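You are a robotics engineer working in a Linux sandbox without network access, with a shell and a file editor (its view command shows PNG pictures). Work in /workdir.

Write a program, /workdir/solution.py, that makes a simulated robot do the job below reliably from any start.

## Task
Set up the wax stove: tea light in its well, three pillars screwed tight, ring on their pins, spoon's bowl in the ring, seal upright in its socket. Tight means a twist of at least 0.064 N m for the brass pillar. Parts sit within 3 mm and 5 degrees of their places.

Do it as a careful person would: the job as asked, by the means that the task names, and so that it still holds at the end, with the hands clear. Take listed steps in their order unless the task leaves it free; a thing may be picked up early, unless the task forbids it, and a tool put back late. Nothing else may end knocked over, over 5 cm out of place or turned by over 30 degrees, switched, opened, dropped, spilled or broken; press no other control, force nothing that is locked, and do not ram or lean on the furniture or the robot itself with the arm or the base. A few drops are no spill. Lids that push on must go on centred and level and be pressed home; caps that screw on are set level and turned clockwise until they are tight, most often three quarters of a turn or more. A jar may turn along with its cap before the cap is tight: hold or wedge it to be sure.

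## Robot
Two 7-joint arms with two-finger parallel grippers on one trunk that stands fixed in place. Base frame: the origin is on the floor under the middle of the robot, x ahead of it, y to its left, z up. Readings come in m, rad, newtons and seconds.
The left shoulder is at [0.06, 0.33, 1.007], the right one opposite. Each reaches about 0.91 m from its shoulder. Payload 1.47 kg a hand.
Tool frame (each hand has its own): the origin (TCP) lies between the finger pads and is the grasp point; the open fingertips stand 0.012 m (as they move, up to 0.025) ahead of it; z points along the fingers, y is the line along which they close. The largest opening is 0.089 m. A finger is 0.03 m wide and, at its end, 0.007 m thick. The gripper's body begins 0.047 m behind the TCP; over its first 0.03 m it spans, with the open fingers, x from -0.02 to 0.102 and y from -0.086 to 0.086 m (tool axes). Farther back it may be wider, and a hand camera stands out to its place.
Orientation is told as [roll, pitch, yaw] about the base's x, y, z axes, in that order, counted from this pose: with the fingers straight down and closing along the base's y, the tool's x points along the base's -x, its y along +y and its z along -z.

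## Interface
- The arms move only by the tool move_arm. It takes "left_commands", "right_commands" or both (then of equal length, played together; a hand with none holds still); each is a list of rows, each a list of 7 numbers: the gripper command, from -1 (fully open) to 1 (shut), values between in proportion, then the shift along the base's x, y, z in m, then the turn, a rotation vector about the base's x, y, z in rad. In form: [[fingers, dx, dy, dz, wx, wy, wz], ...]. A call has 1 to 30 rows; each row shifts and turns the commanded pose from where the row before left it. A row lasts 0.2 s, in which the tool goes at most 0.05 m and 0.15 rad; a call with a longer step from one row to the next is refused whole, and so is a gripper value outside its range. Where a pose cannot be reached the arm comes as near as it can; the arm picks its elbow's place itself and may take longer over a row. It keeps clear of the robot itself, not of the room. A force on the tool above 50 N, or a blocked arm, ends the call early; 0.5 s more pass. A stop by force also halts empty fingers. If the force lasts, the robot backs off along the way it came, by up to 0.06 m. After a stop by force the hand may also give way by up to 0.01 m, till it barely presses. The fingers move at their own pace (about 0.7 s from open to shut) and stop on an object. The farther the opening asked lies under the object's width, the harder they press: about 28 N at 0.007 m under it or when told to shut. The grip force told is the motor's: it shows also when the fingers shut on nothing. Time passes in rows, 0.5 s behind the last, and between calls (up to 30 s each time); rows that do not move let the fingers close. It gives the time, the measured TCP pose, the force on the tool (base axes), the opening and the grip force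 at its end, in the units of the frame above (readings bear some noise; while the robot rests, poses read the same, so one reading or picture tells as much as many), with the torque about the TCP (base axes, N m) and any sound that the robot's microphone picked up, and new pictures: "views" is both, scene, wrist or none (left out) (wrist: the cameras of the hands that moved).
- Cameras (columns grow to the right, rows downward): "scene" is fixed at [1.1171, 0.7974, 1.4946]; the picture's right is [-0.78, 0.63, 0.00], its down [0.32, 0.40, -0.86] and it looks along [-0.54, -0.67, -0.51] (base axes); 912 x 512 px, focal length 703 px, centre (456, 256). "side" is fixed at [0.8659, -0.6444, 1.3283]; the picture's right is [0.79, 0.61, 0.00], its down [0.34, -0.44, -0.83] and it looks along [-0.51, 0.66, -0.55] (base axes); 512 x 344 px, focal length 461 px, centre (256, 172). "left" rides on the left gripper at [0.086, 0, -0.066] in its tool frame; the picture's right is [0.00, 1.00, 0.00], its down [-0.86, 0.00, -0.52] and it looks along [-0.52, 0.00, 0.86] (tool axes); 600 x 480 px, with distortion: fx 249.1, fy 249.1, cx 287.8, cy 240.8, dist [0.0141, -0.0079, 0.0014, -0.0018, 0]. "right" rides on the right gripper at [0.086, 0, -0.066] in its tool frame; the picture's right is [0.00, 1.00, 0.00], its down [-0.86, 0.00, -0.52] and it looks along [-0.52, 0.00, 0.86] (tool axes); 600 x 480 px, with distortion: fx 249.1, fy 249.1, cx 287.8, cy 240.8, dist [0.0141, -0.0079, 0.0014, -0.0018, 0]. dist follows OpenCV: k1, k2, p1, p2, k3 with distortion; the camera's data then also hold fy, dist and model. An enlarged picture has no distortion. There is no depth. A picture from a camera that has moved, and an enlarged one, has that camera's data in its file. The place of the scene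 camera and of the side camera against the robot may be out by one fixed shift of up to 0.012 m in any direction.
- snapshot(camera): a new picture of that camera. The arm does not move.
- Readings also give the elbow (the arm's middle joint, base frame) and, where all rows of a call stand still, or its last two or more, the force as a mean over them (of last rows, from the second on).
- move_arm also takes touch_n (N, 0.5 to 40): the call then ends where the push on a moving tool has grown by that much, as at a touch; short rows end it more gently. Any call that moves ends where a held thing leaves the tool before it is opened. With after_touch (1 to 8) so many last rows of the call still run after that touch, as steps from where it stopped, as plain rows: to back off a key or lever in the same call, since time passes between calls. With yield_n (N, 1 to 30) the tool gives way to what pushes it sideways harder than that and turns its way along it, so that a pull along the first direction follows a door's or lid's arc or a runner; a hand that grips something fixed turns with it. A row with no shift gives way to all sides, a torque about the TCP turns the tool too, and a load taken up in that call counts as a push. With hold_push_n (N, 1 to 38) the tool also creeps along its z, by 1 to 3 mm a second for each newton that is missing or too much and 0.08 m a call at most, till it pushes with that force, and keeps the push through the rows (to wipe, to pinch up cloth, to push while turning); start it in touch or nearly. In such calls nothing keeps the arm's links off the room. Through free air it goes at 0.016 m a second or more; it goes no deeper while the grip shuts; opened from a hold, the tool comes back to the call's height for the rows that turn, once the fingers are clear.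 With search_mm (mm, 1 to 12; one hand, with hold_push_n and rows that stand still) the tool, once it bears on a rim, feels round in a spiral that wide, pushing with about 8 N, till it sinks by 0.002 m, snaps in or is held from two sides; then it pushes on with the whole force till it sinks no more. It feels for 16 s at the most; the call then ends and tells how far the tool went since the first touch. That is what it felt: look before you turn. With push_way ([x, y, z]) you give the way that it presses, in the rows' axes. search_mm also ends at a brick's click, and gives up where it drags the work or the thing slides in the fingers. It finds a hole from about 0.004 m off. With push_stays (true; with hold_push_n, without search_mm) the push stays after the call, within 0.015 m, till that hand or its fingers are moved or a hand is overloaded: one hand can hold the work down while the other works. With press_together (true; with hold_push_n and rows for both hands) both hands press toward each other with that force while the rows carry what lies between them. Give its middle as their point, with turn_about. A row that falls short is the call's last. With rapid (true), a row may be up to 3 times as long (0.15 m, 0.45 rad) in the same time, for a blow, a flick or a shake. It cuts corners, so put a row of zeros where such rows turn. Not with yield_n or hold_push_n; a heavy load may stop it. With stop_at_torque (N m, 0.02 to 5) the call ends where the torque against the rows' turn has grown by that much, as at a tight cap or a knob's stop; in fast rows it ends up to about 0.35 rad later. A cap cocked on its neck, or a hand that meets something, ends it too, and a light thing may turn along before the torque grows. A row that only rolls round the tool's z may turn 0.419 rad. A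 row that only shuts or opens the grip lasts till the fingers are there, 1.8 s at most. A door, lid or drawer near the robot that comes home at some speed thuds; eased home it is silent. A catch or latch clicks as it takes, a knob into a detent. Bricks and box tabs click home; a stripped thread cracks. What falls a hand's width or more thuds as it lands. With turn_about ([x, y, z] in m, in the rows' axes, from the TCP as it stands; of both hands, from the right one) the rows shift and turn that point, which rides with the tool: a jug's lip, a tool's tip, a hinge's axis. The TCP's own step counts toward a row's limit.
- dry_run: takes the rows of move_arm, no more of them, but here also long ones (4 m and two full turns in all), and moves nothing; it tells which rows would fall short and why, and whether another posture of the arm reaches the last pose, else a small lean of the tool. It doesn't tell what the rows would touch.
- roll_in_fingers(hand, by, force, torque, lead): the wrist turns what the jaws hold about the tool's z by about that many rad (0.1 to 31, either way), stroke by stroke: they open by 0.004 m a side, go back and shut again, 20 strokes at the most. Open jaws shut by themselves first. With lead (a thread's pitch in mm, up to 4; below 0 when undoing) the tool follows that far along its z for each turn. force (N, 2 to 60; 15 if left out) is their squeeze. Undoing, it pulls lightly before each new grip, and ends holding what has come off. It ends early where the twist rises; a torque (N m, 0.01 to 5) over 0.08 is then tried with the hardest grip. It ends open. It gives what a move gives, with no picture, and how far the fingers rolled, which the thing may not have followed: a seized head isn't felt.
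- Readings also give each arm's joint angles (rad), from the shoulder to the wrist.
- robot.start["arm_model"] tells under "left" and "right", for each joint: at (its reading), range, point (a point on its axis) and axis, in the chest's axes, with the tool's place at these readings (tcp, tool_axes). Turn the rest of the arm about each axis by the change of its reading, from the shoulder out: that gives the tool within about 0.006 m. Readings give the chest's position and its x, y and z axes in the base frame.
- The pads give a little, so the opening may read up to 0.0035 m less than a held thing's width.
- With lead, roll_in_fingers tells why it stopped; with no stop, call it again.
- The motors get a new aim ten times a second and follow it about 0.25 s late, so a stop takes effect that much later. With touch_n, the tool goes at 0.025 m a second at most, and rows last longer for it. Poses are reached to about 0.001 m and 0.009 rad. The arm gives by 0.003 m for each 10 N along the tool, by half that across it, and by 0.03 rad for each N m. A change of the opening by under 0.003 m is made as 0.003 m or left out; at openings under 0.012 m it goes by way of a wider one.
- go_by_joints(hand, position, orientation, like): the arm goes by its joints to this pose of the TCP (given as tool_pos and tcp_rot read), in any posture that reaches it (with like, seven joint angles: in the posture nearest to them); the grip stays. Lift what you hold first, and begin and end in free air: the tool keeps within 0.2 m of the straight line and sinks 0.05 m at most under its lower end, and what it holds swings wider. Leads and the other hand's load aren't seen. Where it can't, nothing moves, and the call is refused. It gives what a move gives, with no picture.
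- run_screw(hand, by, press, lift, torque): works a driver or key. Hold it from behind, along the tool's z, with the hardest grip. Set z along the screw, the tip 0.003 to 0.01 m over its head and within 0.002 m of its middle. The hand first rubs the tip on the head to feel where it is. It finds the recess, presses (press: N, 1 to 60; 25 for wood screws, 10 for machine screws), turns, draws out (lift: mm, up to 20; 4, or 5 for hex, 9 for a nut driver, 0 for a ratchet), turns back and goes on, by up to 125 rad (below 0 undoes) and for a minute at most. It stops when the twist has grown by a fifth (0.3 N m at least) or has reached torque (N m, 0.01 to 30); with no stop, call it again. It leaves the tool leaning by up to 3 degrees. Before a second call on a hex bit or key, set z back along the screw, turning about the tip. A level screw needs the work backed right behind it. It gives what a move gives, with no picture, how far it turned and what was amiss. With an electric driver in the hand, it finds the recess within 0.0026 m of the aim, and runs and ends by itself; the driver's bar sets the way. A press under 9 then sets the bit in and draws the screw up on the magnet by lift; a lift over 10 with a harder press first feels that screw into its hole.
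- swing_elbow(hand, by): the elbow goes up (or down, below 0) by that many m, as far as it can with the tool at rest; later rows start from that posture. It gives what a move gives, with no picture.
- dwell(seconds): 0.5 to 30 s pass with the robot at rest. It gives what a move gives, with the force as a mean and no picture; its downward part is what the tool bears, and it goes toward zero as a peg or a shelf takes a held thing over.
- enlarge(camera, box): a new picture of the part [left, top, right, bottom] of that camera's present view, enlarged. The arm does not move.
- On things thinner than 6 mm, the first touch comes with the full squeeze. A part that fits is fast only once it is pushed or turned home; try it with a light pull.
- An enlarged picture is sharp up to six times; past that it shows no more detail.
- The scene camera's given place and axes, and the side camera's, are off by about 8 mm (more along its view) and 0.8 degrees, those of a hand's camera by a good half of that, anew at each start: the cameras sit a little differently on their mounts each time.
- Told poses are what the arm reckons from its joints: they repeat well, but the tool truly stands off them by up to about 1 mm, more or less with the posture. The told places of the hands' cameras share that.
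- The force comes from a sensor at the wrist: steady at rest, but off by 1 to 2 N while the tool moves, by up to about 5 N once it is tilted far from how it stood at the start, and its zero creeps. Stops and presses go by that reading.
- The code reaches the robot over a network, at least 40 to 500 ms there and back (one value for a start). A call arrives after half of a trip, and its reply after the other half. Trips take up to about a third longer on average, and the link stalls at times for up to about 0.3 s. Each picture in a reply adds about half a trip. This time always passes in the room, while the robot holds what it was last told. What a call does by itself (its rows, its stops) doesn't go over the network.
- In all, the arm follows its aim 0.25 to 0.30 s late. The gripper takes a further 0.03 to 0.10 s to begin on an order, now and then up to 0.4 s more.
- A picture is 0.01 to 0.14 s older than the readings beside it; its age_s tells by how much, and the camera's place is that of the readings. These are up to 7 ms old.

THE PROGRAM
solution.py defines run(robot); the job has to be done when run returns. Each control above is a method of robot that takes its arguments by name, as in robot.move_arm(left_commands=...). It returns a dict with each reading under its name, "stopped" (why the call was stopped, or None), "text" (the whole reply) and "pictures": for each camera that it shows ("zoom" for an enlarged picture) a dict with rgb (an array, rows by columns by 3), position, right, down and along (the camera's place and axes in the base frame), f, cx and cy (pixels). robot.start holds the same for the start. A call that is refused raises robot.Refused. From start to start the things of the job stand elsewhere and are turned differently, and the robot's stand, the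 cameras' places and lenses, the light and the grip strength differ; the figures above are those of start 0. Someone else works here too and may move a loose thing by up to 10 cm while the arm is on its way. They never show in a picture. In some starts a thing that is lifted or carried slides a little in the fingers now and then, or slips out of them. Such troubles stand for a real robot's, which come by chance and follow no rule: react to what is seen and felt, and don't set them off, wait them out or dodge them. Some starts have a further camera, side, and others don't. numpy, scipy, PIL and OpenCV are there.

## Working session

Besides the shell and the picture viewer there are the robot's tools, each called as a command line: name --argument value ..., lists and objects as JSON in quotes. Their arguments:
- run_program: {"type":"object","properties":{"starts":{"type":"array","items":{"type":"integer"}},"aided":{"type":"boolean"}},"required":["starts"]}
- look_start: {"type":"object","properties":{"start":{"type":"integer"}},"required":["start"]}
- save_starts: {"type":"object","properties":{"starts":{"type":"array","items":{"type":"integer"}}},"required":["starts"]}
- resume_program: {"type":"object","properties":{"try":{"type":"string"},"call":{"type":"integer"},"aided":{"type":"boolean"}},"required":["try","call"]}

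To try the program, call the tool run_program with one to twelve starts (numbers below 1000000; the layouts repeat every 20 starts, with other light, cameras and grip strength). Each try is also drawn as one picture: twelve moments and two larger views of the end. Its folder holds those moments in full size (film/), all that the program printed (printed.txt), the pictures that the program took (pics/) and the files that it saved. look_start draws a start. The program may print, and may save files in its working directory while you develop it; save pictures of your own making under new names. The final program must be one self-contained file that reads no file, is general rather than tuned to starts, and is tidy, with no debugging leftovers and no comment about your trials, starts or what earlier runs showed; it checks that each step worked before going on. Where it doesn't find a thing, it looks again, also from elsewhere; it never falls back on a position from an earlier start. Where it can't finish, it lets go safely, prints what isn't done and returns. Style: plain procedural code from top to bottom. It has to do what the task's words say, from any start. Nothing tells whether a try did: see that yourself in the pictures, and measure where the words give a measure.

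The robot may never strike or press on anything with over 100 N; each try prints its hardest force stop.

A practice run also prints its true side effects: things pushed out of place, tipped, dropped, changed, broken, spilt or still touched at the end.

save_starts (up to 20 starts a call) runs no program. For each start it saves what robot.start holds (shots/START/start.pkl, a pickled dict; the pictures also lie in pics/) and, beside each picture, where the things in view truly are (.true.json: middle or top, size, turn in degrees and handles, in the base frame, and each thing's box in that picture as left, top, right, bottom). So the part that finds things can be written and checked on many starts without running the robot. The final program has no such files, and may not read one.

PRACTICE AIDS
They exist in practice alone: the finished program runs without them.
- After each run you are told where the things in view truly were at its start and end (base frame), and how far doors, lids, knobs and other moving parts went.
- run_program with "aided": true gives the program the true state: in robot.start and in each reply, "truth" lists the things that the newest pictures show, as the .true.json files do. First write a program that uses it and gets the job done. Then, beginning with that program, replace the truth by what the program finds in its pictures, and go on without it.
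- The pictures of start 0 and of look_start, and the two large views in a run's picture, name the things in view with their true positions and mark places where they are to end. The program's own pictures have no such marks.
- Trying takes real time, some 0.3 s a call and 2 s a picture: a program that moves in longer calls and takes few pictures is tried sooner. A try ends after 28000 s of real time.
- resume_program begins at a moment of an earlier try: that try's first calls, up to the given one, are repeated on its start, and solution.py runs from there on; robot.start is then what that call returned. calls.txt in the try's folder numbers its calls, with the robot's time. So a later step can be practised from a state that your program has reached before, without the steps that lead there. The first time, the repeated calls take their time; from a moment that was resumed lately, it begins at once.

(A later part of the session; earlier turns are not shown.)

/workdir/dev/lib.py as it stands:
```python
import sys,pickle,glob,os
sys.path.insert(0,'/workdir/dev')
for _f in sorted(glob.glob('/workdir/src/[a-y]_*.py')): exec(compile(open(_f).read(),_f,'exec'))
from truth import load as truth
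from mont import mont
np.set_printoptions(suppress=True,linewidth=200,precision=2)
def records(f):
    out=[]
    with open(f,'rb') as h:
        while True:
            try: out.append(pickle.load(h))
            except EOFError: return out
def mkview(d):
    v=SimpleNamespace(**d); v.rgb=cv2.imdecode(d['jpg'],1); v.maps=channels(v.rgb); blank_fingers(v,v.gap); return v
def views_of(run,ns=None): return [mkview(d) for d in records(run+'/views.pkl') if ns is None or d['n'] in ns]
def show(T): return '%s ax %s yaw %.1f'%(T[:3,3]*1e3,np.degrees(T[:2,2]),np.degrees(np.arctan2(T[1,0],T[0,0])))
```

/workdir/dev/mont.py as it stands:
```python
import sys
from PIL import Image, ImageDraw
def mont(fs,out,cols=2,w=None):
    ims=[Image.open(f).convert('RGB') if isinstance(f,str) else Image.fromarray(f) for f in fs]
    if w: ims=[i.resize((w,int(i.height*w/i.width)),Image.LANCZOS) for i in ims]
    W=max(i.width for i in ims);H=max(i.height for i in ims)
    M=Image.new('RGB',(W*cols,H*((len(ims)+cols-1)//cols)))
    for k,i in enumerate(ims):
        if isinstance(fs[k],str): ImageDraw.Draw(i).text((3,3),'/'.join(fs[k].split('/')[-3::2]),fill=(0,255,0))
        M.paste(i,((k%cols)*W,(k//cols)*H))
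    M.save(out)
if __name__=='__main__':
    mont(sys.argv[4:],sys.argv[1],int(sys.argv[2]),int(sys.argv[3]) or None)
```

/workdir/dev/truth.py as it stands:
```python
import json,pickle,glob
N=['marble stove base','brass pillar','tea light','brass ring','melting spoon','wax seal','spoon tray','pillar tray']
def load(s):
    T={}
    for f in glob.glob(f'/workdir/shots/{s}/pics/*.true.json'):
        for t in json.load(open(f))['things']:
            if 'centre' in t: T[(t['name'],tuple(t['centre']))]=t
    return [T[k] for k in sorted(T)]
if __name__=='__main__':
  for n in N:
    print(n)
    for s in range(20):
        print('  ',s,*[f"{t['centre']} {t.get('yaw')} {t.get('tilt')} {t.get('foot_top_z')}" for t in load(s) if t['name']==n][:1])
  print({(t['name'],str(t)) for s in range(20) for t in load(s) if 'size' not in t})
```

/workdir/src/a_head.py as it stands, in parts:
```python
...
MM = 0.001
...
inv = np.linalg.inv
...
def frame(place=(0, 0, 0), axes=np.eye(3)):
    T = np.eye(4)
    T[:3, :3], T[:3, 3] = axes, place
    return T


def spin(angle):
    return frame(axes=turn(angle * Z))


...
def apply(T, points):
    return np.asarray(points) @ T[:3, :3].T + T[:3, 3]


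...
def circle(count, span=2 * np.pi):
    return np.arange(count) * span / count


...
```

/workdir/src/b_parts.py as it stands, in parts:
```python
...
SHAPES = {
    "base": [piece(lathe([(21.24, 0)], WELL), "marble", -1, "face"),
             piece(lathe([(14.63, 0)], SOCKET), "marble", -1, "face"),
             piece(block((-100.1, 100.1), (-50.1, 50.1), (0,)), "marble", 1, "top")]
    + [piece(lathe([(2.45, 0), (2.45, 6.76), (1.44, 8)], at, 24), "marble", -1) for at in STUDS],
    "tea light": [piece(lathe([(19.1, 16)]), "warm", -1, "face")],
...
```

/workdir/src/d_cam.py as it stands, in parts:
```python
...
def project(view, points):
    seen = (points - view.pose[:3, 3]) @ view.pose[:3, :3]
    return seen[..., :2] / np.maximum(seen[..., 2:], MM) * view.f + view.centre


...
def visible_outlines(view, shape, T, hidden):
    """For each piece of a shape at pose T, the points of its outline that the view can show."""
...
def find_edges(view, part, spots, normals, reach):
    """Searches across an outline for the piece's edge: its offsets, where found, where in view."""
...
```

```bash
cd /workdir && cat >> dev/lib.py <<'E'
def overlay(v,name,T,reach=1.5,hidden=(),size=400,channel=None,pad=1.35,shape=None):
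    shape=shape or SHAPES[name]
    P=project(v,apply(T,np.vstack([p.points for p in shape]))); c=(P.min(0)+P.max(0))/2; k=size/(np.ptp(P,axis=0).max()*pad)
    src=v.rgb
    if channel:
        m=v.maps[channel]; lo,hi=np.nanpercentile(m,[.2,99.9]); src=np.dstack([(np.nan_to_num((m-lo)/(hi-lo)).clip(0,1)*255).astype(np.uint8)]*3)
    im=cv2.warpAffine(src,np.array([[k,0,size/2-k*c[0]],[0,k,size/2-k*c[1]]]),(size,size),flags=cv2.INTER_CUBIC)
    f=lambda p:tuple(np.round(((p-c)*k+size/2)*16).astype(int).tolist())
    for part,spots,normals in visible_outlines(v,shape,T,list(hidden)):
        off,found,shown=find_edges(v,part,spots,normals,reach*MM)[:3]
        px=project(v,spots); sc=v.f/np.median(apply(inv(v.pose),spots)[:,2])
        for p,n,o,fo,sh in zip(px,normals,off,found,shown):
            cv2.circle(im,f(p),18,(0,255,0) if sh else (0,0,255),-1,cv2.LINE_AA,4)
            if fo: cv2.circle(im,f(p+n*o*sc),18,(255,0,255),-1,cv2.LINE_AA,4)
    cv2.putText(im,str(v.n),(3,12),0,.45,(255,255,0)); return im
E
python3 - <<'E'
exec(open('dev/lib.py').read())
V={v.n:v for v in views_of('runs/009_start20',(47,50,53,56,61,64,70,77,93,97,100,25,28))}
H=frame([.0081,-.0002,.0305],np.diag([1.,-1,-1]))
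ims=[overlay(V[n],'tea light',V[n].wrist@H) for n in (70,77)]
ims+=[overlay(V[n],'tea light',frame([.6388,-.0674,.778])) for n in (93,97)]
ims+=[overlay(V[n],'pillar',frame([.5635,.2400,.767]),channel=c) for n in (53,56) for c in (None,'yellow')]
ims+=[overlay(V[n],'seal',frame([.5785,-.334,.767])) for n in (25,28)]
ims+=[overlay(V[n],'ring',frame([.5373,-.264,.779])@spin(np.radians(38))) for n in (25,28)]
mont(ims,'dev/m.png',4)
E
```

```text
(no output)
```

View /workdir/dev/m.png

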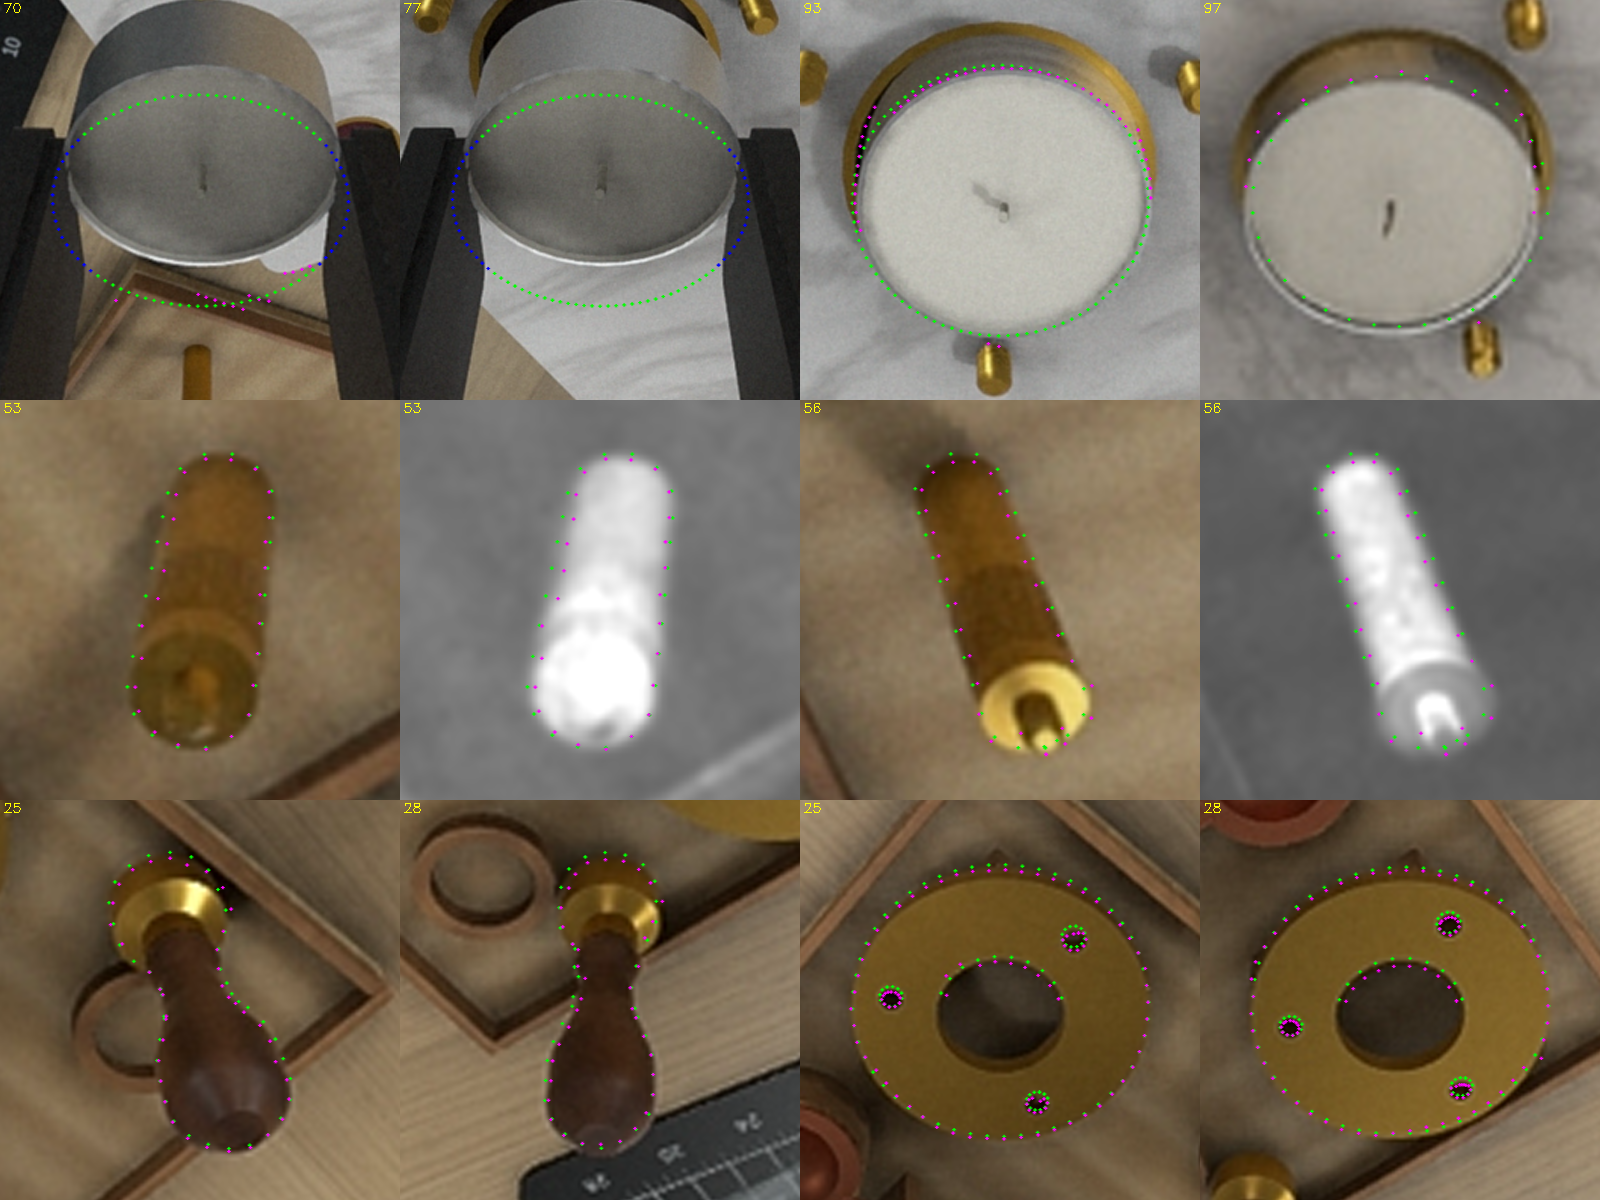

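```bash
cd /workdir; wc -l src/*; cat src/a_head.py src/b_parts.py
```

```text
   99 src/a_head.py
  159 src/b_parts.py
  193 src/c_arm.py
  171 src/d_cam.py
  187 src/e_find.py
  130 src/f_plan.py
  288 src/g_steps.py
 1227 total
"""Sets up the wax stove: tea light, three pillars, ring, spoon and seal.

Poses are 4 x 4 matrices in the robot's base frame. Lengths are in metres, except
where a table of a part's shape is marked as millimetres.
"""
from itertools import product
from types import SimpleNamespace

import cv2
import numpy as np
from scipy.optimize import least_squares
from scipy.spatial.transform import Rotation

MM = 0.001
X, Y, Z = np.eye(3)
inv = np.linalg.inv
norm = np.linalg.norm


class Unfinished(Exception):
    """The job cannot go on; the text says why."""


class Setback(Exception):
    """A step did not work, and may be begun again; the text says what was seen or felt."""


# ---------------------------------------------------------------- geometry

def unit(v):
    return v / (norm(v, axis=-1, keepdims=True) + 1e-12)


def turn(v):
    return Rotation.from_rotvec(v).as_matrix()


def rotvec(R):
    return Rotation.from_matrix(R).as_rotvec()


def frame(place=(0, 0, 0), axes=np.eye(3)):
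    T = np.eye(4)
    T[:3, :3], T[:3, 3] = axes, place
    return T


def spin(angle):
    return frame(axes=turn(angle * Z))


def nudge(x):
    return frame(x[:3], turn(x[3:]))


def apply(T, points):
    return np.asarray(points) @ T[:3, :3].T + T[:3, 3]


def raised(T, by):
    return frame(by * Z) @ T


def heading(v):
    return np.arctan2(v[1], v[0])


def angle_between(a, b):
    return np.arctan2(norm(np.cross(a, b)), a @ b)


def swing(a, b):
    """The shortest rotation vector that takes direction a to direction b."""
    return unit(np.cross(a, b)) * angle_between(a, b)


def circle(count, span=2 * np.pi):
    return np.arange(count) * span / count


def polar(radius, angle, height=0.0):
    return np.array([radius * np.cos(angle), radius * np.sin(angle), height])


def lathe(profile, at=(0, 0, 0), count=48):
    """Points of a turned shape about z, from (radius, height) pairs in millimetres."""
    return np.array([polar(r, a, h) for r, h in profile for a in circle(count)]) * MM + at


def rod(profile, height, count=24):
    """Points of a turned shape about a line along x, from (radius, x) pairs in millimetres."""
    return lathe(profile, count=count)[:, [2, 0, 1]] + height * MM * Z


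def block(xs, ys, zs):
    """Points of a box, from coordinates in millimetres."""
    return np.array([[x, y, z] for x in xs for y in ys for z in zs]) * MM


# ---------------------------------------------------------------- the parts

THIRDS = np.radians([90, 210, 330])
WELL = np.array([-42 * MM, 0, 0])
SOCKET = np.array([58 * MM, 0, 0])
STUDS = [WELL + polar(29 * MM, a) for a in THIRDS]
CUP = np.array([-56, -49, 0]) * MM
HOOP = np.array([53, 33, 0]) * MM
SLAB_HEIGHT = 22 * MM
WELL_DEPTH = 5 * MM
SOCKET_DEPTH = 10 * MM
STUD_HEIGHT = 8 * MM
PILLAR_HEIGHT = 50.5 * MM
RING_HEIGHT = 7 * MM


def piece(points, channel, sign, kind="solid"):
    """A convex piece of a part, inside which sign * channel is higher than around it.

    Solid pieces together make the part's silhouette. A "face" is a flat mark on the
    part's top, a "bore" a hole of which the near edge shows, and a "top" a flat top
    of which the far edges show.
    """
    return SimpleNamespace(points=points, channel=channel, sign=sign, kind=kind)


SHAPES = {
    "base": [piece(lathe([(21.24, 0)], WELL), "marble", -1, "face"),
             piece(lathe([(14.63, 0)], SOCKET), "marble", -1, "face"),
             piece(block((-100.1, 100.1), (-50.1, 50.1), (0,)), "marble", 1, "top")]
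    + [piece(lathe([(2.45, 0), (2.45, 6.76), (1.44, 8)], at, 24), "marble", -1) for at in STUDS],
    "tea light": [piece(lathe([(19.1, 16)]), "warm", -1, "face")],
    "pillar": [piece(lathe([(5.9, 0), (5.9, 50.5)]), "yellow", 1),
               piece(lathe([(2.55, 50.5), (2.55, 54), (1.4, 56.6)], count=24), "yellow", 1)],
    "ring": [piece(lathe([(38.9, 0), (38.9, 7)], count=96), "yellow", 1),
             piece(lathe([(16.65, 7)]), "yellow", -1, "bore")]
    + [piece(lathe([(2.96, 7)], polar(29 * MM, a), 24), "light", -1, "face") for a in THIRDS],
    "spoon": [piece(lathe([(20.93, 0), (20.93, 1.7)]), "red", 1),
              piece(lathe([(14.97, 1.7)]), "red", 1, "face"),
              piece(block((19, 48), (-3.57, 3.57), (0.4, 1.6)), "red", 1),
              piece(rod([(4.44, 46.3), (5.85, 51.1), (6.24, 101.1), (2.86, 106)], 3.1), "light", -1),
              piece(lathe([(15.8 * np.cos(a), 1.7 - 14.8 * np.sin(a))
                           for a in np.linspace(0.1, 1.5, 7)], count=24), "red", 1)],
    "seal": [piece(lathe([(12.3, 0), (12.3, 11.2), (7, 14)]), "yellow", 1),
             piece(lathe([(7.1, 21), (7.7, 26), (7.7, 28), (6.05, 33)], count=24), "light", -1),
             piece(lathe([(6.05, 33), (6.5, 40), (7.9, 48)], count=24), "light", -1),
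             piece(lathe([(7.9, 48), (10.3, 56), (11.85, 62), (11.85, 68), (11.7, 74),
                          (8.7, 79), (4, 84)], count=32), "light", -1)],
    "tray": [piece(block((-90, 90), (-80, 80), (0, 16)), "red", 1)],
}


def mark(channel, contrast, inside, outside):
    """Pairs of points on and beside a part, between which a channel differs by about so much."""
    return SimpleNamespace(channel=channel, contrast=contrast, inside=inside, outside=outside)


def round_mark(channel, contrast, inside, outside, heights, at=(0, 0, 0), count=8):
    return mark(channel, contrast, *(lathe([(r, h) for h in heights], at, count)
                                     for r in (inside, outside)))


def border(x, y, z):
    """Points along the four sides of a level rectangle, from its half sizes in millimetres."""
    return np.vstack([block((-x, x), (-30, 0, 30), (z,)), block((-70, -25, 25, 70), (-y, y), (z,))])


# The first mark of each part is a round one; the search begins with that alone.
MARKS = {
    "base": [round_mark("marble", -0.3, 7, 23, [0], SOCKET),
             mark("marble", 0.25, border(92, 42, 0), border(112, 62, -10)),
             round_mark("marble", -0.3, 18, 30, [0], WELL)],
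    "tea light": [round_mark("marble", 0.3, 14, 26, [16]),
                  round_mark("marble", 0.3, 6, 23, [16], count=12)],
    "pillar": [round_mark("yellow", 0.35, 0, 11, [25]),
               round_mark("yellow", 0.35, 0, 10, [5, 15, 35, 46], count=6),
               mark("yellow", 0.35, block([0], [0], (1, 51)), block([0], [0], (-15, 67)))],
    "ring": [round_mark("yellow", 0.35, 34, 46, [7]),
             round_mark("yellow", 0.35, 22, 11, [7]),
             mark("light", -0.4, *(np.array([polar(r, a, 7) for a in THIRDS]) * MM for r in (29, 22)))],
    "spoon": [round_mark("red", 0.25, 15, 27, [1]),
              mark("light", -0.4, block((56, 70, 84, 98), (0, 0), (3,)),
                   block((56, 70, 84, 98), (-12, 12), (3,))),
              mark("red", 0.25, block((28, 40), (0, 0), (1,)), block((28, 40), (-10, 10), (1,)))],
    "seal": [round_mark("yellow", 0.35, 8, 19, [8]),
             round_mark("light", -0.4, 0, 13, [25, 40]),
             round_mark("light", -0.4, 5, 18, [60, 72])],
    "tray": [round_mark("red", 0.1, 0, 12, [16], (-88 * MM, -78 * MM, 0)),
             mark("red", 0.1, border(88, 78, 16), border(100, 90, 10)),
             mark("red", 0.1, border(88, 78, 16), border(74, 64, 10))],
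    "fittings": [round_mark("red", 0.1, 19.5, 32, [26], CUP),
                 round_mark("red", 0.1, 15.5, 0, [14], HOOP)],
}

STANDING = [np.eye(3)]
LYING = [turn(a * Z) @ turn(np.pi / 2 * Y) for a in circle(48)]
ATTITUDES = {
    "base": [turn(a * Z) for a in circle(120)],
    "tea light": STANDING,
    "pillar": STANDING + LYING,
    "ring": [turn(a * Z) for a in circle(24, 2 * np.pi / 3)],
    "spoon": [turn(a * Z) @ turn(b * Y) for a in circle(72) for b in (-0.3, -0.1, 0.1, 0.3)],
    "seal": STANDING + LYING,
    "tray": [turn(a * Z) for a in circle(180)],
}


def disc(radius, height):
    return lathe([(r, height) for r in np.linspace(0, radius, 5)], count=32)


def upstand(radius, heights, at=(0, 0, 0), count=12):
    return lathe([(radius, h) for h in heights], at, count)


# Points all over each thing, for keeping the hand clear of it.
BODIES = {
    "slab": block(np.arange(-100, 101, 2.5), np.arange(-50, 51, 2.5), [0]),
    "studs": np.vstack([upstand(2.5, (4, 8), at) for at in STUDS]),
    "tea light": np.vstack([disc(19.1, 16), upstand(19.1, (0, 8), count=32)]),
    "pillar": np.vstack([upstand(6, np.arange(0, 51, 5)), upstand(2, [56.6])]),
    "ring": lathe(product((17, 24, 31, 39), (0, 7))),
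    "spoon": np.vstack([disc(21, 1.7), disc(8, -13), block(range(21, 47, 4), (-3.6, 3.6), [1.6]),
                        rod([(6, x) for x in range(46, 107, 4)], 3.1, 8)]),
    "seal": upstand(12.3, range(0, 85, 4), count=16),
    "tray floor": block(np.arange(-85, 86, 2.5), np.arange(-75, 76, 2.5), [8]),
    "tray": np.vstack([block((-90, -86, 86, 90), range(-80, 81, 4), (10, 16)),
                       block(range(-90, 91, 4), (-80, -76, 76, 80), (10, 16))]),
    "fittings": np.vstack([lathe(product((17, 22), (14, 20, 26)), CUP, 32),
                           lathe(product((13, 17.5), [15]), HOOP, 32),
                           block((-21, -16), range(-59, -38, 4), (14, 20, 26)),
                           block((-65, -59, -21, -15), range(-10, 67, 4), (14, 20))]),
}


def hold(point, width, leans, beyonds, along=None, aside=0, cost=0):
    """A way to take a part, in millimetres: the fingers close on a point with their tips beyond it.

    They close from any side, or across the axis `along`. The tool leans about the line
    along which they close, and has the point by `aside` toward the lower edge of its fingers.
    """
    return SimpleNamespace(point=np.array(point) * MM, width=width * MM, along=along, cost=cost,
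                           leans=sorted({s * a for a in leans for s in (-1, 1)}),
                           beyonds=np.array(beyonds) * MM, aside=aside * MM)


SCREW_HOLD = 45 * MM
HOLDS = {
    "tea light": [hold(12 * Z, 38, (0, 0.25), (5, 2), aside=7)],
    "pillar": [hold(45 * Z, 11.8, [0], [24.9]), hold(40 * Z, 11.8, (0.3, 0.6), [12], cost=3)],
    "ring": [hold(3.5 * Z, 77.6, (0, 0.2), [2.5])],
    "spoon": [hold((x, 0, 3.1), 12, (0, 0.25, 0.5), (7, 4, 2.5), X, cost=(x - 64) / 25)
              for x in (64, 78, 92, 104)],
    "seal": [hold(67 * Z, 23.7, (0, 0.3, 0.6), [14])],
}
HOLDS_LYING = {
    "pillar": [hold(h * Z, 11.8, (0.45, 0.6, 0.8, 1.0), (3, 1.5), Z, 11, (40 - h) / 10) for h in (40, 28)],
    "seal": [hold(66 * Z, 23.7, (0.45, 0.6, 0.8, 1.0), (7, 4), Z, 8)],
}
```

```bash
cd /workdir; cat src/c_arm.py src/d_cam.py
```

```text
# ---------------------------------------------------------------- the arms

SIDE = {"left": 1, "right": -1}
OTHER = {"left": "right", "right": "left"}
DOWN = np.diag([-1.0, 1.0, -1.0])
OPEN = 0.089
WRIST_BACK, WRIST_ASIDE = 0.247, 0.076
FULL_STRETCH = 0.645
CRUISE = 0.115


def call(job, control, **arguments):
    reply = getattr(job.robot, control)(**arguments)
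    if "left_tool_pos" in reply:
        job.now, job.settled = reply, control == "dwell"
    return reply


def settle(job):
    if not job.settled:
        call(job, "dwell", seconds=0.5)


def tool(job, hand):
    axes = Rotation.from_euler("xyz", job.now[hand + "_tcp_rot"]).as_matrix() @ DOWN
    return frame(job.now[hand + "_tool_pos"], axes)


def gap(job, hand):
    return job.now[hand + "_finger_gap"]


def fingertip(opening):
    """How far the fingertips stand ahead of the TCP; the fingers swing on a linkage."""
    return np.sqrt(0.055 ** 2 - (opening / 2 - 0.009) ** 2) - 0.030


def hand_boxes(opening):
    """The low and high corners of boxes round the half of the hand at y > 0, in the tool frame."""
    half, tip = opening / 2 / MM, fingertip(opening) / MM
    return np.array([[(-15, half, tip - 15), (15, half + 8, tip)],
                     [(-15, half, tip - 38), (15, half + 13, tip - 15)],
                     [(-20, half, -47), (20, half + 26, tip - 36)],
                     [(-20, 0, -77), (102, 86, -47)],
                     [(-55, 0, -260), (110, 86, -77)]]) * MM


def hand_corners(opening):
    corners = np.array([c for box in hand_boxes(opening) for c in product(*box.T)])
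    return np.vstack([corners, corners * [1, -1, 1]])


def bearing(job, hand, place):
    return heading(place - job.shoulder[hand])


def stretch(job, hand, T):
    """The distance from shoulder to wrist that a tool pose needs."""
    way = T[:3, 3] - WRIST_BACK * T[:3, 2] - job.shoulder[hand]
    along = way @ T[:3, 2]
    return np.hypot(norm(way - along * T[:3, 2]) - WRIST_ASIDE, along)


def lean_and_twist(job, hand, T, near=np.pi):
    """A tool pose's lean from the plumb line, and its twist.

    The twist is the tool's yaw counted from the bearing of the shoulder, in the way
    that the last joint turns; that joint's stops lie near 0 and 2 pi.
    """
    lean = swing(-Z, T[:3, 2])
    upright = turn(-lean) @ T[:3, :3] @ DOWN
    twist = SIDE[hand] * (heading(upright[:, 0]) - bearing(job, hand, T[:3, 3]))
    return lean, (twist - near + np.pi) % (2 * np.pi) + near - np.pi


def posed(job, hand, place, twist, lean=(0, 0, 0)):
    yaw = bearing(job, hand, place) + SIDE[hand] * twist
    return frame(place, turn(lean) @ turn(yaw * Z) @ DOWN)


def eased(job, hand, T, pivot):
    """The pose, leaned outward about the pivot as far as it takes to bring it within reach."""
    axis = unit(np.cross(T[:3, 3] - job.shoulder[hand], Z))
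    for angle in np.arange(0, 0.9, 0.03):
        leaned = frame(pivot, turn(angle * axis)) @ frame(-pivot) @ T
        if stretch(job, hand, leaned) < FULL_STRETCH - 4 * MM:
            break
    return leaned


def overhead(job, hand, T, points):
    """The pose above T at which the tool's points are higher than all things on the table."""
    above = raised(T, max(0, job.table + CRUISE - apply(T, points)[:, 2].min()))
    return eased(job, hand, above, above[:3, 3])


def path(job, hand, start, goal, twists, step=0.045, angle=0.14):
    """Poses along a straight line. The twists at its ends are taken nearest to the given ones."""
    lean0, twist0 = lean_and_twist(job, hand, start, twists[0])
    lean1, twist1 = lean_and_twist(job, hand, goal, twists[1])
    yaw0 = bearing(job, hand, start[:3, 3]) + SIDE[hand] * twist0
    yaw1 = bearing(job, hand, goal[:3, 3]) + SIDE[hand] * twist1
    way = goal[:3, 3] - start[:3, 3]
    count = int(max(norm(way) / step, (abs(yaw1 - yaw0) + norm(lean1 - lean0)) / angle)) + 1
    return [frame(start[:3, 3] + s * way,
                  turn(lean0 + s * (lean1 - lean0)) @ turn((yaw0 + s * (yaw1 - yaw0)) * Z) @ DOWN)
            for s in np.linspace(0, 1, count + 1)]


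def rows_along(job, hand, poses):
    return [[job.grip[hand], *map(float, np.r_[b[:3, 3] - a[:3, 3], rotvec(b[:3, :3] @ a[:3, :3].T)])]
            for a, b in zip(poses, poses[1:])]


def twist_now(job, hand):
    return lean_and_twist(job, hand, tool(job, hand), job.now[hand + "_joint angles"][6] + np.pi)[1]


def play(job, hand, rows, **options):
    """Plays the rows, and tells why they were stopped. A part that is lost on the way is a setback."""
    for first in range(0, len(rows), 30):
        reply = call(job, "move_arm", **{hand + "_commands": rows[first:first + 30]}, **options)
        if job.load[hand] and gap(job, hand) < job.load[hand].width - 5 * MM:
            name, job.load[hand] = job.load[hand].name, None
            job.loose[name].insert(0, frame(np.r_[tool(job, hand)[:2, 3], job.table]))
            raise Setback(f"the {name} left the fingers")
        if reply["stopped"]:
            return reply["stopped"]
    return None


def move(job, hand, goal, step=0.045, unwind=False, **options):
    """Goes straight to the goal; with unwind, the long way round if the last joint needs that."""
    twist = twist_now(job, hand)
    poses = path(job, hand, tool(job, hand), goal, (twist, np.pi if unwind else twist), step)
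    return play(job, hand, rows_along(job, hand, poses), **options)


def carried_points(job, hand):
    load = job.load[hand]
    corners = hand_corners(gap(job, hand))
    return np.vstack([corners, apply(load.held, BODIES[load.name])]) if load else corners


def rise(job, hand):
    start = tool(job, hand)
    above = overhead(job, hand, start, carried_points(job, hand))
    if above[2, 3] > start[2, 3] + 3 * MM:
        move(job, hand, above, 0.03)


def travel(job, hand, goal):
    """Takes the tool to the pose above the goal, over all things on the table."""
    rise(job, hand)
    points = carried_points(job, hand)
    start, end = tool(job, hand), overhead(job, hand, goal, points)
    way = path(job, hand, start, end, (twist_now(job, hand), np.pi))
    dip = job.table + CRUISE - min(apply(T, points)[:, 2].min() for T in way)
    if dip > 8 * MM:
        move(job, hand, raised(start, dip))
        end = raised(end, dip)
    stopped = move(job, hand, end, 0.035 if job.load[hand] else 0.048, unwind=True)
    if stopped:
        raise Setback(f"the {hand} arm was stopped on its way: {stopped}")


def park(job, hand):
    if hand not in job.parked:
        travel(job, hand, posed(job, hand, np.array([0.33, 0.42 * SIDE[hand], job.table + 0.32]), 1.5))
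        job.parked.add(hand)


def take_turn(job, hand):
    park(job, OTHER[hand])
    job.parked.discard(hand)


def set_fingers(job, hand, opening):
    job.grip[hand] = float(np.clip(1 - 2 * opening / OPEN, -1, 1))
    play(job, hand, [[job.grip[hand], 0, 0, 0, 0, 0, 0]])


def trim(job, hand, goal, point, within=0.3 * MM):
    """Takes out the arm's own sticking, till a point on the tool is at its goal."""
    for _ in range(4):
        settle(job)
        miss = apply(goal, point) - apply(tool(job, hand), point)
        if norm(miss[:2]) < within and abs(miss[2]) < 2 * within:
            return
        play(job, hand, [[job.grip[hand], *np.clip(0.8 * miss, -0.003, 0.003).tolist(), 0, 0, 0]])
    settle(job)


# ---------------------------------------------------------------- pictures

LENS = frame([0.086, 0, -0.066], turn(-0.5436 * Y) @ turn(np.pi / 2 * Z))
LEAST_EDGE = {"marble": 0.05, "yellow": 0.05, "warm": 0.03, "red": 0.02, "light": 0.04}


def channels(rgb):
    """Maps in which the materials stand out, whatever the brightness."""
    smooth = cv2.GaussianBlur(rgb.astype(np.float32), (0, 0), 0.9)
    red, green, blue = np.moveaxis(smooth, 2, 0)
    r, g, b = np.log(red + 8), np.log(green + 8), np.log(blue + 8)
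    return {"yellow": g - b, "red": r - g, "warm": r - b, "light": (r + g + b) / 3,
            "marble": (1.5 * blue - 0.5 * red) / (np.percentile(green, 90) + 1)}


def look(job, hand, point, radius):
    """An enlarged picture of a ball round the point, from where the hand is."""
    settle(job)
    lens = job.lens[hand]
    height, width = lens["rgb"].shape[:2]
    x, y, z = apply(inv(tool(job, hand) @ LENS @ job.mount[hand]), point)
    z = max(z, 0.03)
    half = np.array([width, height]) * np.clip(lens["f"] * radius / z / height, 1 / 12, 0.5)
    middle = np.clip(np.array([x, y]) / z * lens["f"] + [lens["cx"], lens["cy"]],
                     half, [width, height] - half)
    box = [int(round(v)) for v in (*(middle - half), *(middle + half))]
    picture = call(job, "enlarge", camera=hand, box=box)["pictures"]["zoom"]
    axes = np.array([picture["right"], picture["down"], picture["along"]]).T
    wrist = frame(job.now[hand + "_tool_pos"], turn(rotvec(axes)) @ LENS[:3, :3].T)
    view = SimpleNamespace(wrist=wrist, pose=wrist @ LENS @ job.mount[hand], f=picture["f"],
                           centre=np.array([picture["cx"], picture["cy"]]) - 0.5,
                           maps=channels(picture["rgb"]))
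    blank_fingers(view, gap(job, hand))
    return view


def blank_fingers(view, opening):
    for points in finger_shapes(opening):
        corners = hull(view, apply(view.wrist, points))[1].round().astype(np.int32)
        for image in view.maps.values():
            cv2.fillConvexPoly(image, corners, np.nan)


def finger_shapes(opening):
    """Convex outlines of the fingers, their links and the gripper's body, in the tool frame."""
    half, tip = opening / 2 / MM, fingertip(opening) / MM
    shapes = [block((-30, 30), (-60, 60), (-47, -80))]
    for side in (-1, 1):
        shapes.append(np.vstack([
            block((-15, 15), (side * half, side * (half + 7)), (tip,)),
            block((-15, 15), (side * half, side * (half + 12)), (tip - 38,))]))
        shapes.append(np.vstack([
            block((-19, 19), (side * (half + 3), side * (half + 24)), (tip - 36, tip - 60)),
            block((-19, 19), (side * 10, side * 48), (-60,))]))
    return shapes


def project(view, points):
    seen = (points - view.pose[:3, 3]) @ view.pose[:3, :3]
    return seen[..., :2] / np.maximum(seen[..., 2:], MM) * view.f + view.centre


def sample(image, pixels):
    """The image's values at rows of pixels; not a number where it shows nothing."""
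    pixels = np.clip(pixels, -9, 9999).astype(np.float32)
    return np.vstack([cv2.remap(image, pixels[first:first + 30000], None, cv2.INTER_LINEAR,
                                borderValue=np.nan) for first in range(0, len(pixels), 30000)])


def hull(view, points):
    """The corners of a convex shape's outline: their indices, and their pixels."""
    pixels = project(view, points)
    corners = cv2.convexHull(pixels.astype(np.float32), returnPoints=False)[:, 0]
    return corners, pixels[corners]


def covered(view, points, pixels, margin):
    corners = hull(view, points)[1]
    outward = unit((np.roll(corners, -1, 0) - corners)[:, ::-1] * [1, -1])
    return (pixels @ outward.T - (corners * outward).sum(1) < margin).all(1)


def outline(view, points):
    """Evenly spread points on a convex shape's outline, and its outward normals in the picture."""
    corners, pixels = hull(view, points)
    sides = np.roll(pixels, -1, 0) - pixels
    ends = np.r_[0, np.cumsum(norm(sides, axis=1) + 1e-6)]
    count = int(np.clip(ends[-1] / 5, 12, 100))
    marks = (np.arange(count) + 0.5) * ends[-1] / count
    side = np.searchsorted(ends, marks) - 1
    share = ((marks - ends[side]) / np.diff(ends)[side])[:, None]
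    spots = points[corners[side]] * (1 - share) + points[np.roll(corners, -1)[side]] * share
    return spots, unit(sides[side][:, ::-1] * [1, -1])


def visible_outlines(view, shape, T, hidden):
    """For each piece of a shape at pose T, the points of its outline that the view can show."""
    eye = view.pose[:3, 3]
    placed = [apply(T, part.points) for part in shape]
    for part, points in zip(shape, placed):
        spots, normals = outline(view, points)
        pixels = project(view, spots)
        keep = np.ones(len(spots), bool)
        if part.kind == "solid":
            for other, other_points in zip(shape, placed):
                if other is not part and other.kind == "solid":
                    keep &= ~covered(view, other_points, pixels + normals, 0.5)
        else:
            keep &= (eye - spots) @ T[:3, 2] > 0.15 * norm(eye - spots, axis=1)
        if part.kind == "bore":
            keep &= ((spots - points.mean(0)) * (eye - spots)).sum(1) > 0
        if part.kind == "top":
            share = apply(inv(T), spots)[:, :2] / part.points.max(0)[:2]
            beyond = share * apply(inv(T), eye)[:2] / part.points.max(0)[:2]
            keep &= ((abs(share) > 0.999) & (beyond < 1)).any(1) & (abs(share).min(1) < 0.8)
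        for other_points in hidden:
            keep &= ~covered(view, other_points, pixels, 2.0)
        if keep.any():
            yield part, spots[keep], normals[keep]


def find_edges(view, part, spots, normals, reach):
    """Searches across an outline for the piece's edge: its offsets, where found, where in view."""
    scale = view.f / max(np.median(apply(inv(view.pose), spots)[:, 2]), 0.03)
    half = int(reach * scale) + 3
    steps = np.arange(-half, half + 1.0)
    across = project(view, spots)[:, None] + normals[:, None] * steps[:, None]
    values = part.sign * sample(view.maps[part.channel], across)
    shown = np.isfinite(values).all(1)
    fall = np.nan_to_num(values[:, :-2] - values[:, 2:])
    peaks = fall[:, 1:-1] * ((fall[:, 1:-1] >= fall[:, :-2]) & (fall[:, 1:-1] > fall[:, 2:]))
    best = (peaks * (1 - 0.6 * (steps[2:-2] / half) ** 2)).argmax(1)
    row = np.arange(len(best))
    before, at, after = fall[row, best], fall[row, best + 1], fall[row, best + 2]
    offset = steps[best + 2] + 0.5 * (before - after) / np.minimum(before - 2 * at + after, -1e-9)
    return offset / scale, shown & (peaks[row, best] > LEAST_EDGE[part.channel]), shown


def fit(views, shape, T, spread, reaches, basis=None, hidden=()):
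    """Moves a shape from pose T till its outlines lie on the edges in the views.

    spread is how far it may plausibly shift and turn along the axes of basis (its own
    frame if none is given). Gives the pose and the share of the outline that is matched.
    """
    basis = T if basis is None else basis
    local, x, matched = inv(basis) @ T, np.zeros(6), 0.0
    prior = np.diag(np.asarray(spread, float) ** -2.0)
    for reach in np.array(reaches) * MM:
        slopes, offsets, total = [], [], 0
        for view in views:
            for part, spots, normals in visible_outlines(view, shape, T, list(hidden)):
                offset, found, shown = find_edges(view, part, spots, normals, reach)
                seen = apply(inv(view.pose), spots)
                push = np.c_[normals, -(normals * seen[:, :2] / seen[:, 2:]).sum(1)]
                push = push @ view.pose[:3, :3].T @ basis[:3, :3]
                arm = apply(inv(basis), spots) - x[:3]
                slopes.append(np.c_[push, np.cross(arm, push)][found])
                offsets.append(offset[found])
                total += shown.sum()
        if sum(map(len, offsets)) < 12:
            return T, 0.0
        J, r, step = np.vstack(slopes), np.concatenate(offsets), np.zeros(6)
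        for softness in np.maximum(reach * np.array([1, 0.5, 0.3, 0.2, 0.2]), 0.12 * MM):
            weight = 1 / (1 + ((r - J @ step) / softness) ** 2) / max(0.5 * MM, reach) ** 2
            step = np.linalg.solve((J.T * weight) @ J + prior, (J.T * weight) @ r - prior @ x)
        x = np.r_[x[:3] + step[:3], rotvec(turn(step[3:]) @ turn(x[3:]))]
        T = basis @ nudge(x) @ local
        matched = (abs(r - J @ step) < max(0.4 * MM, 0.4 * reach)).sum() / total
    return T, matched
```

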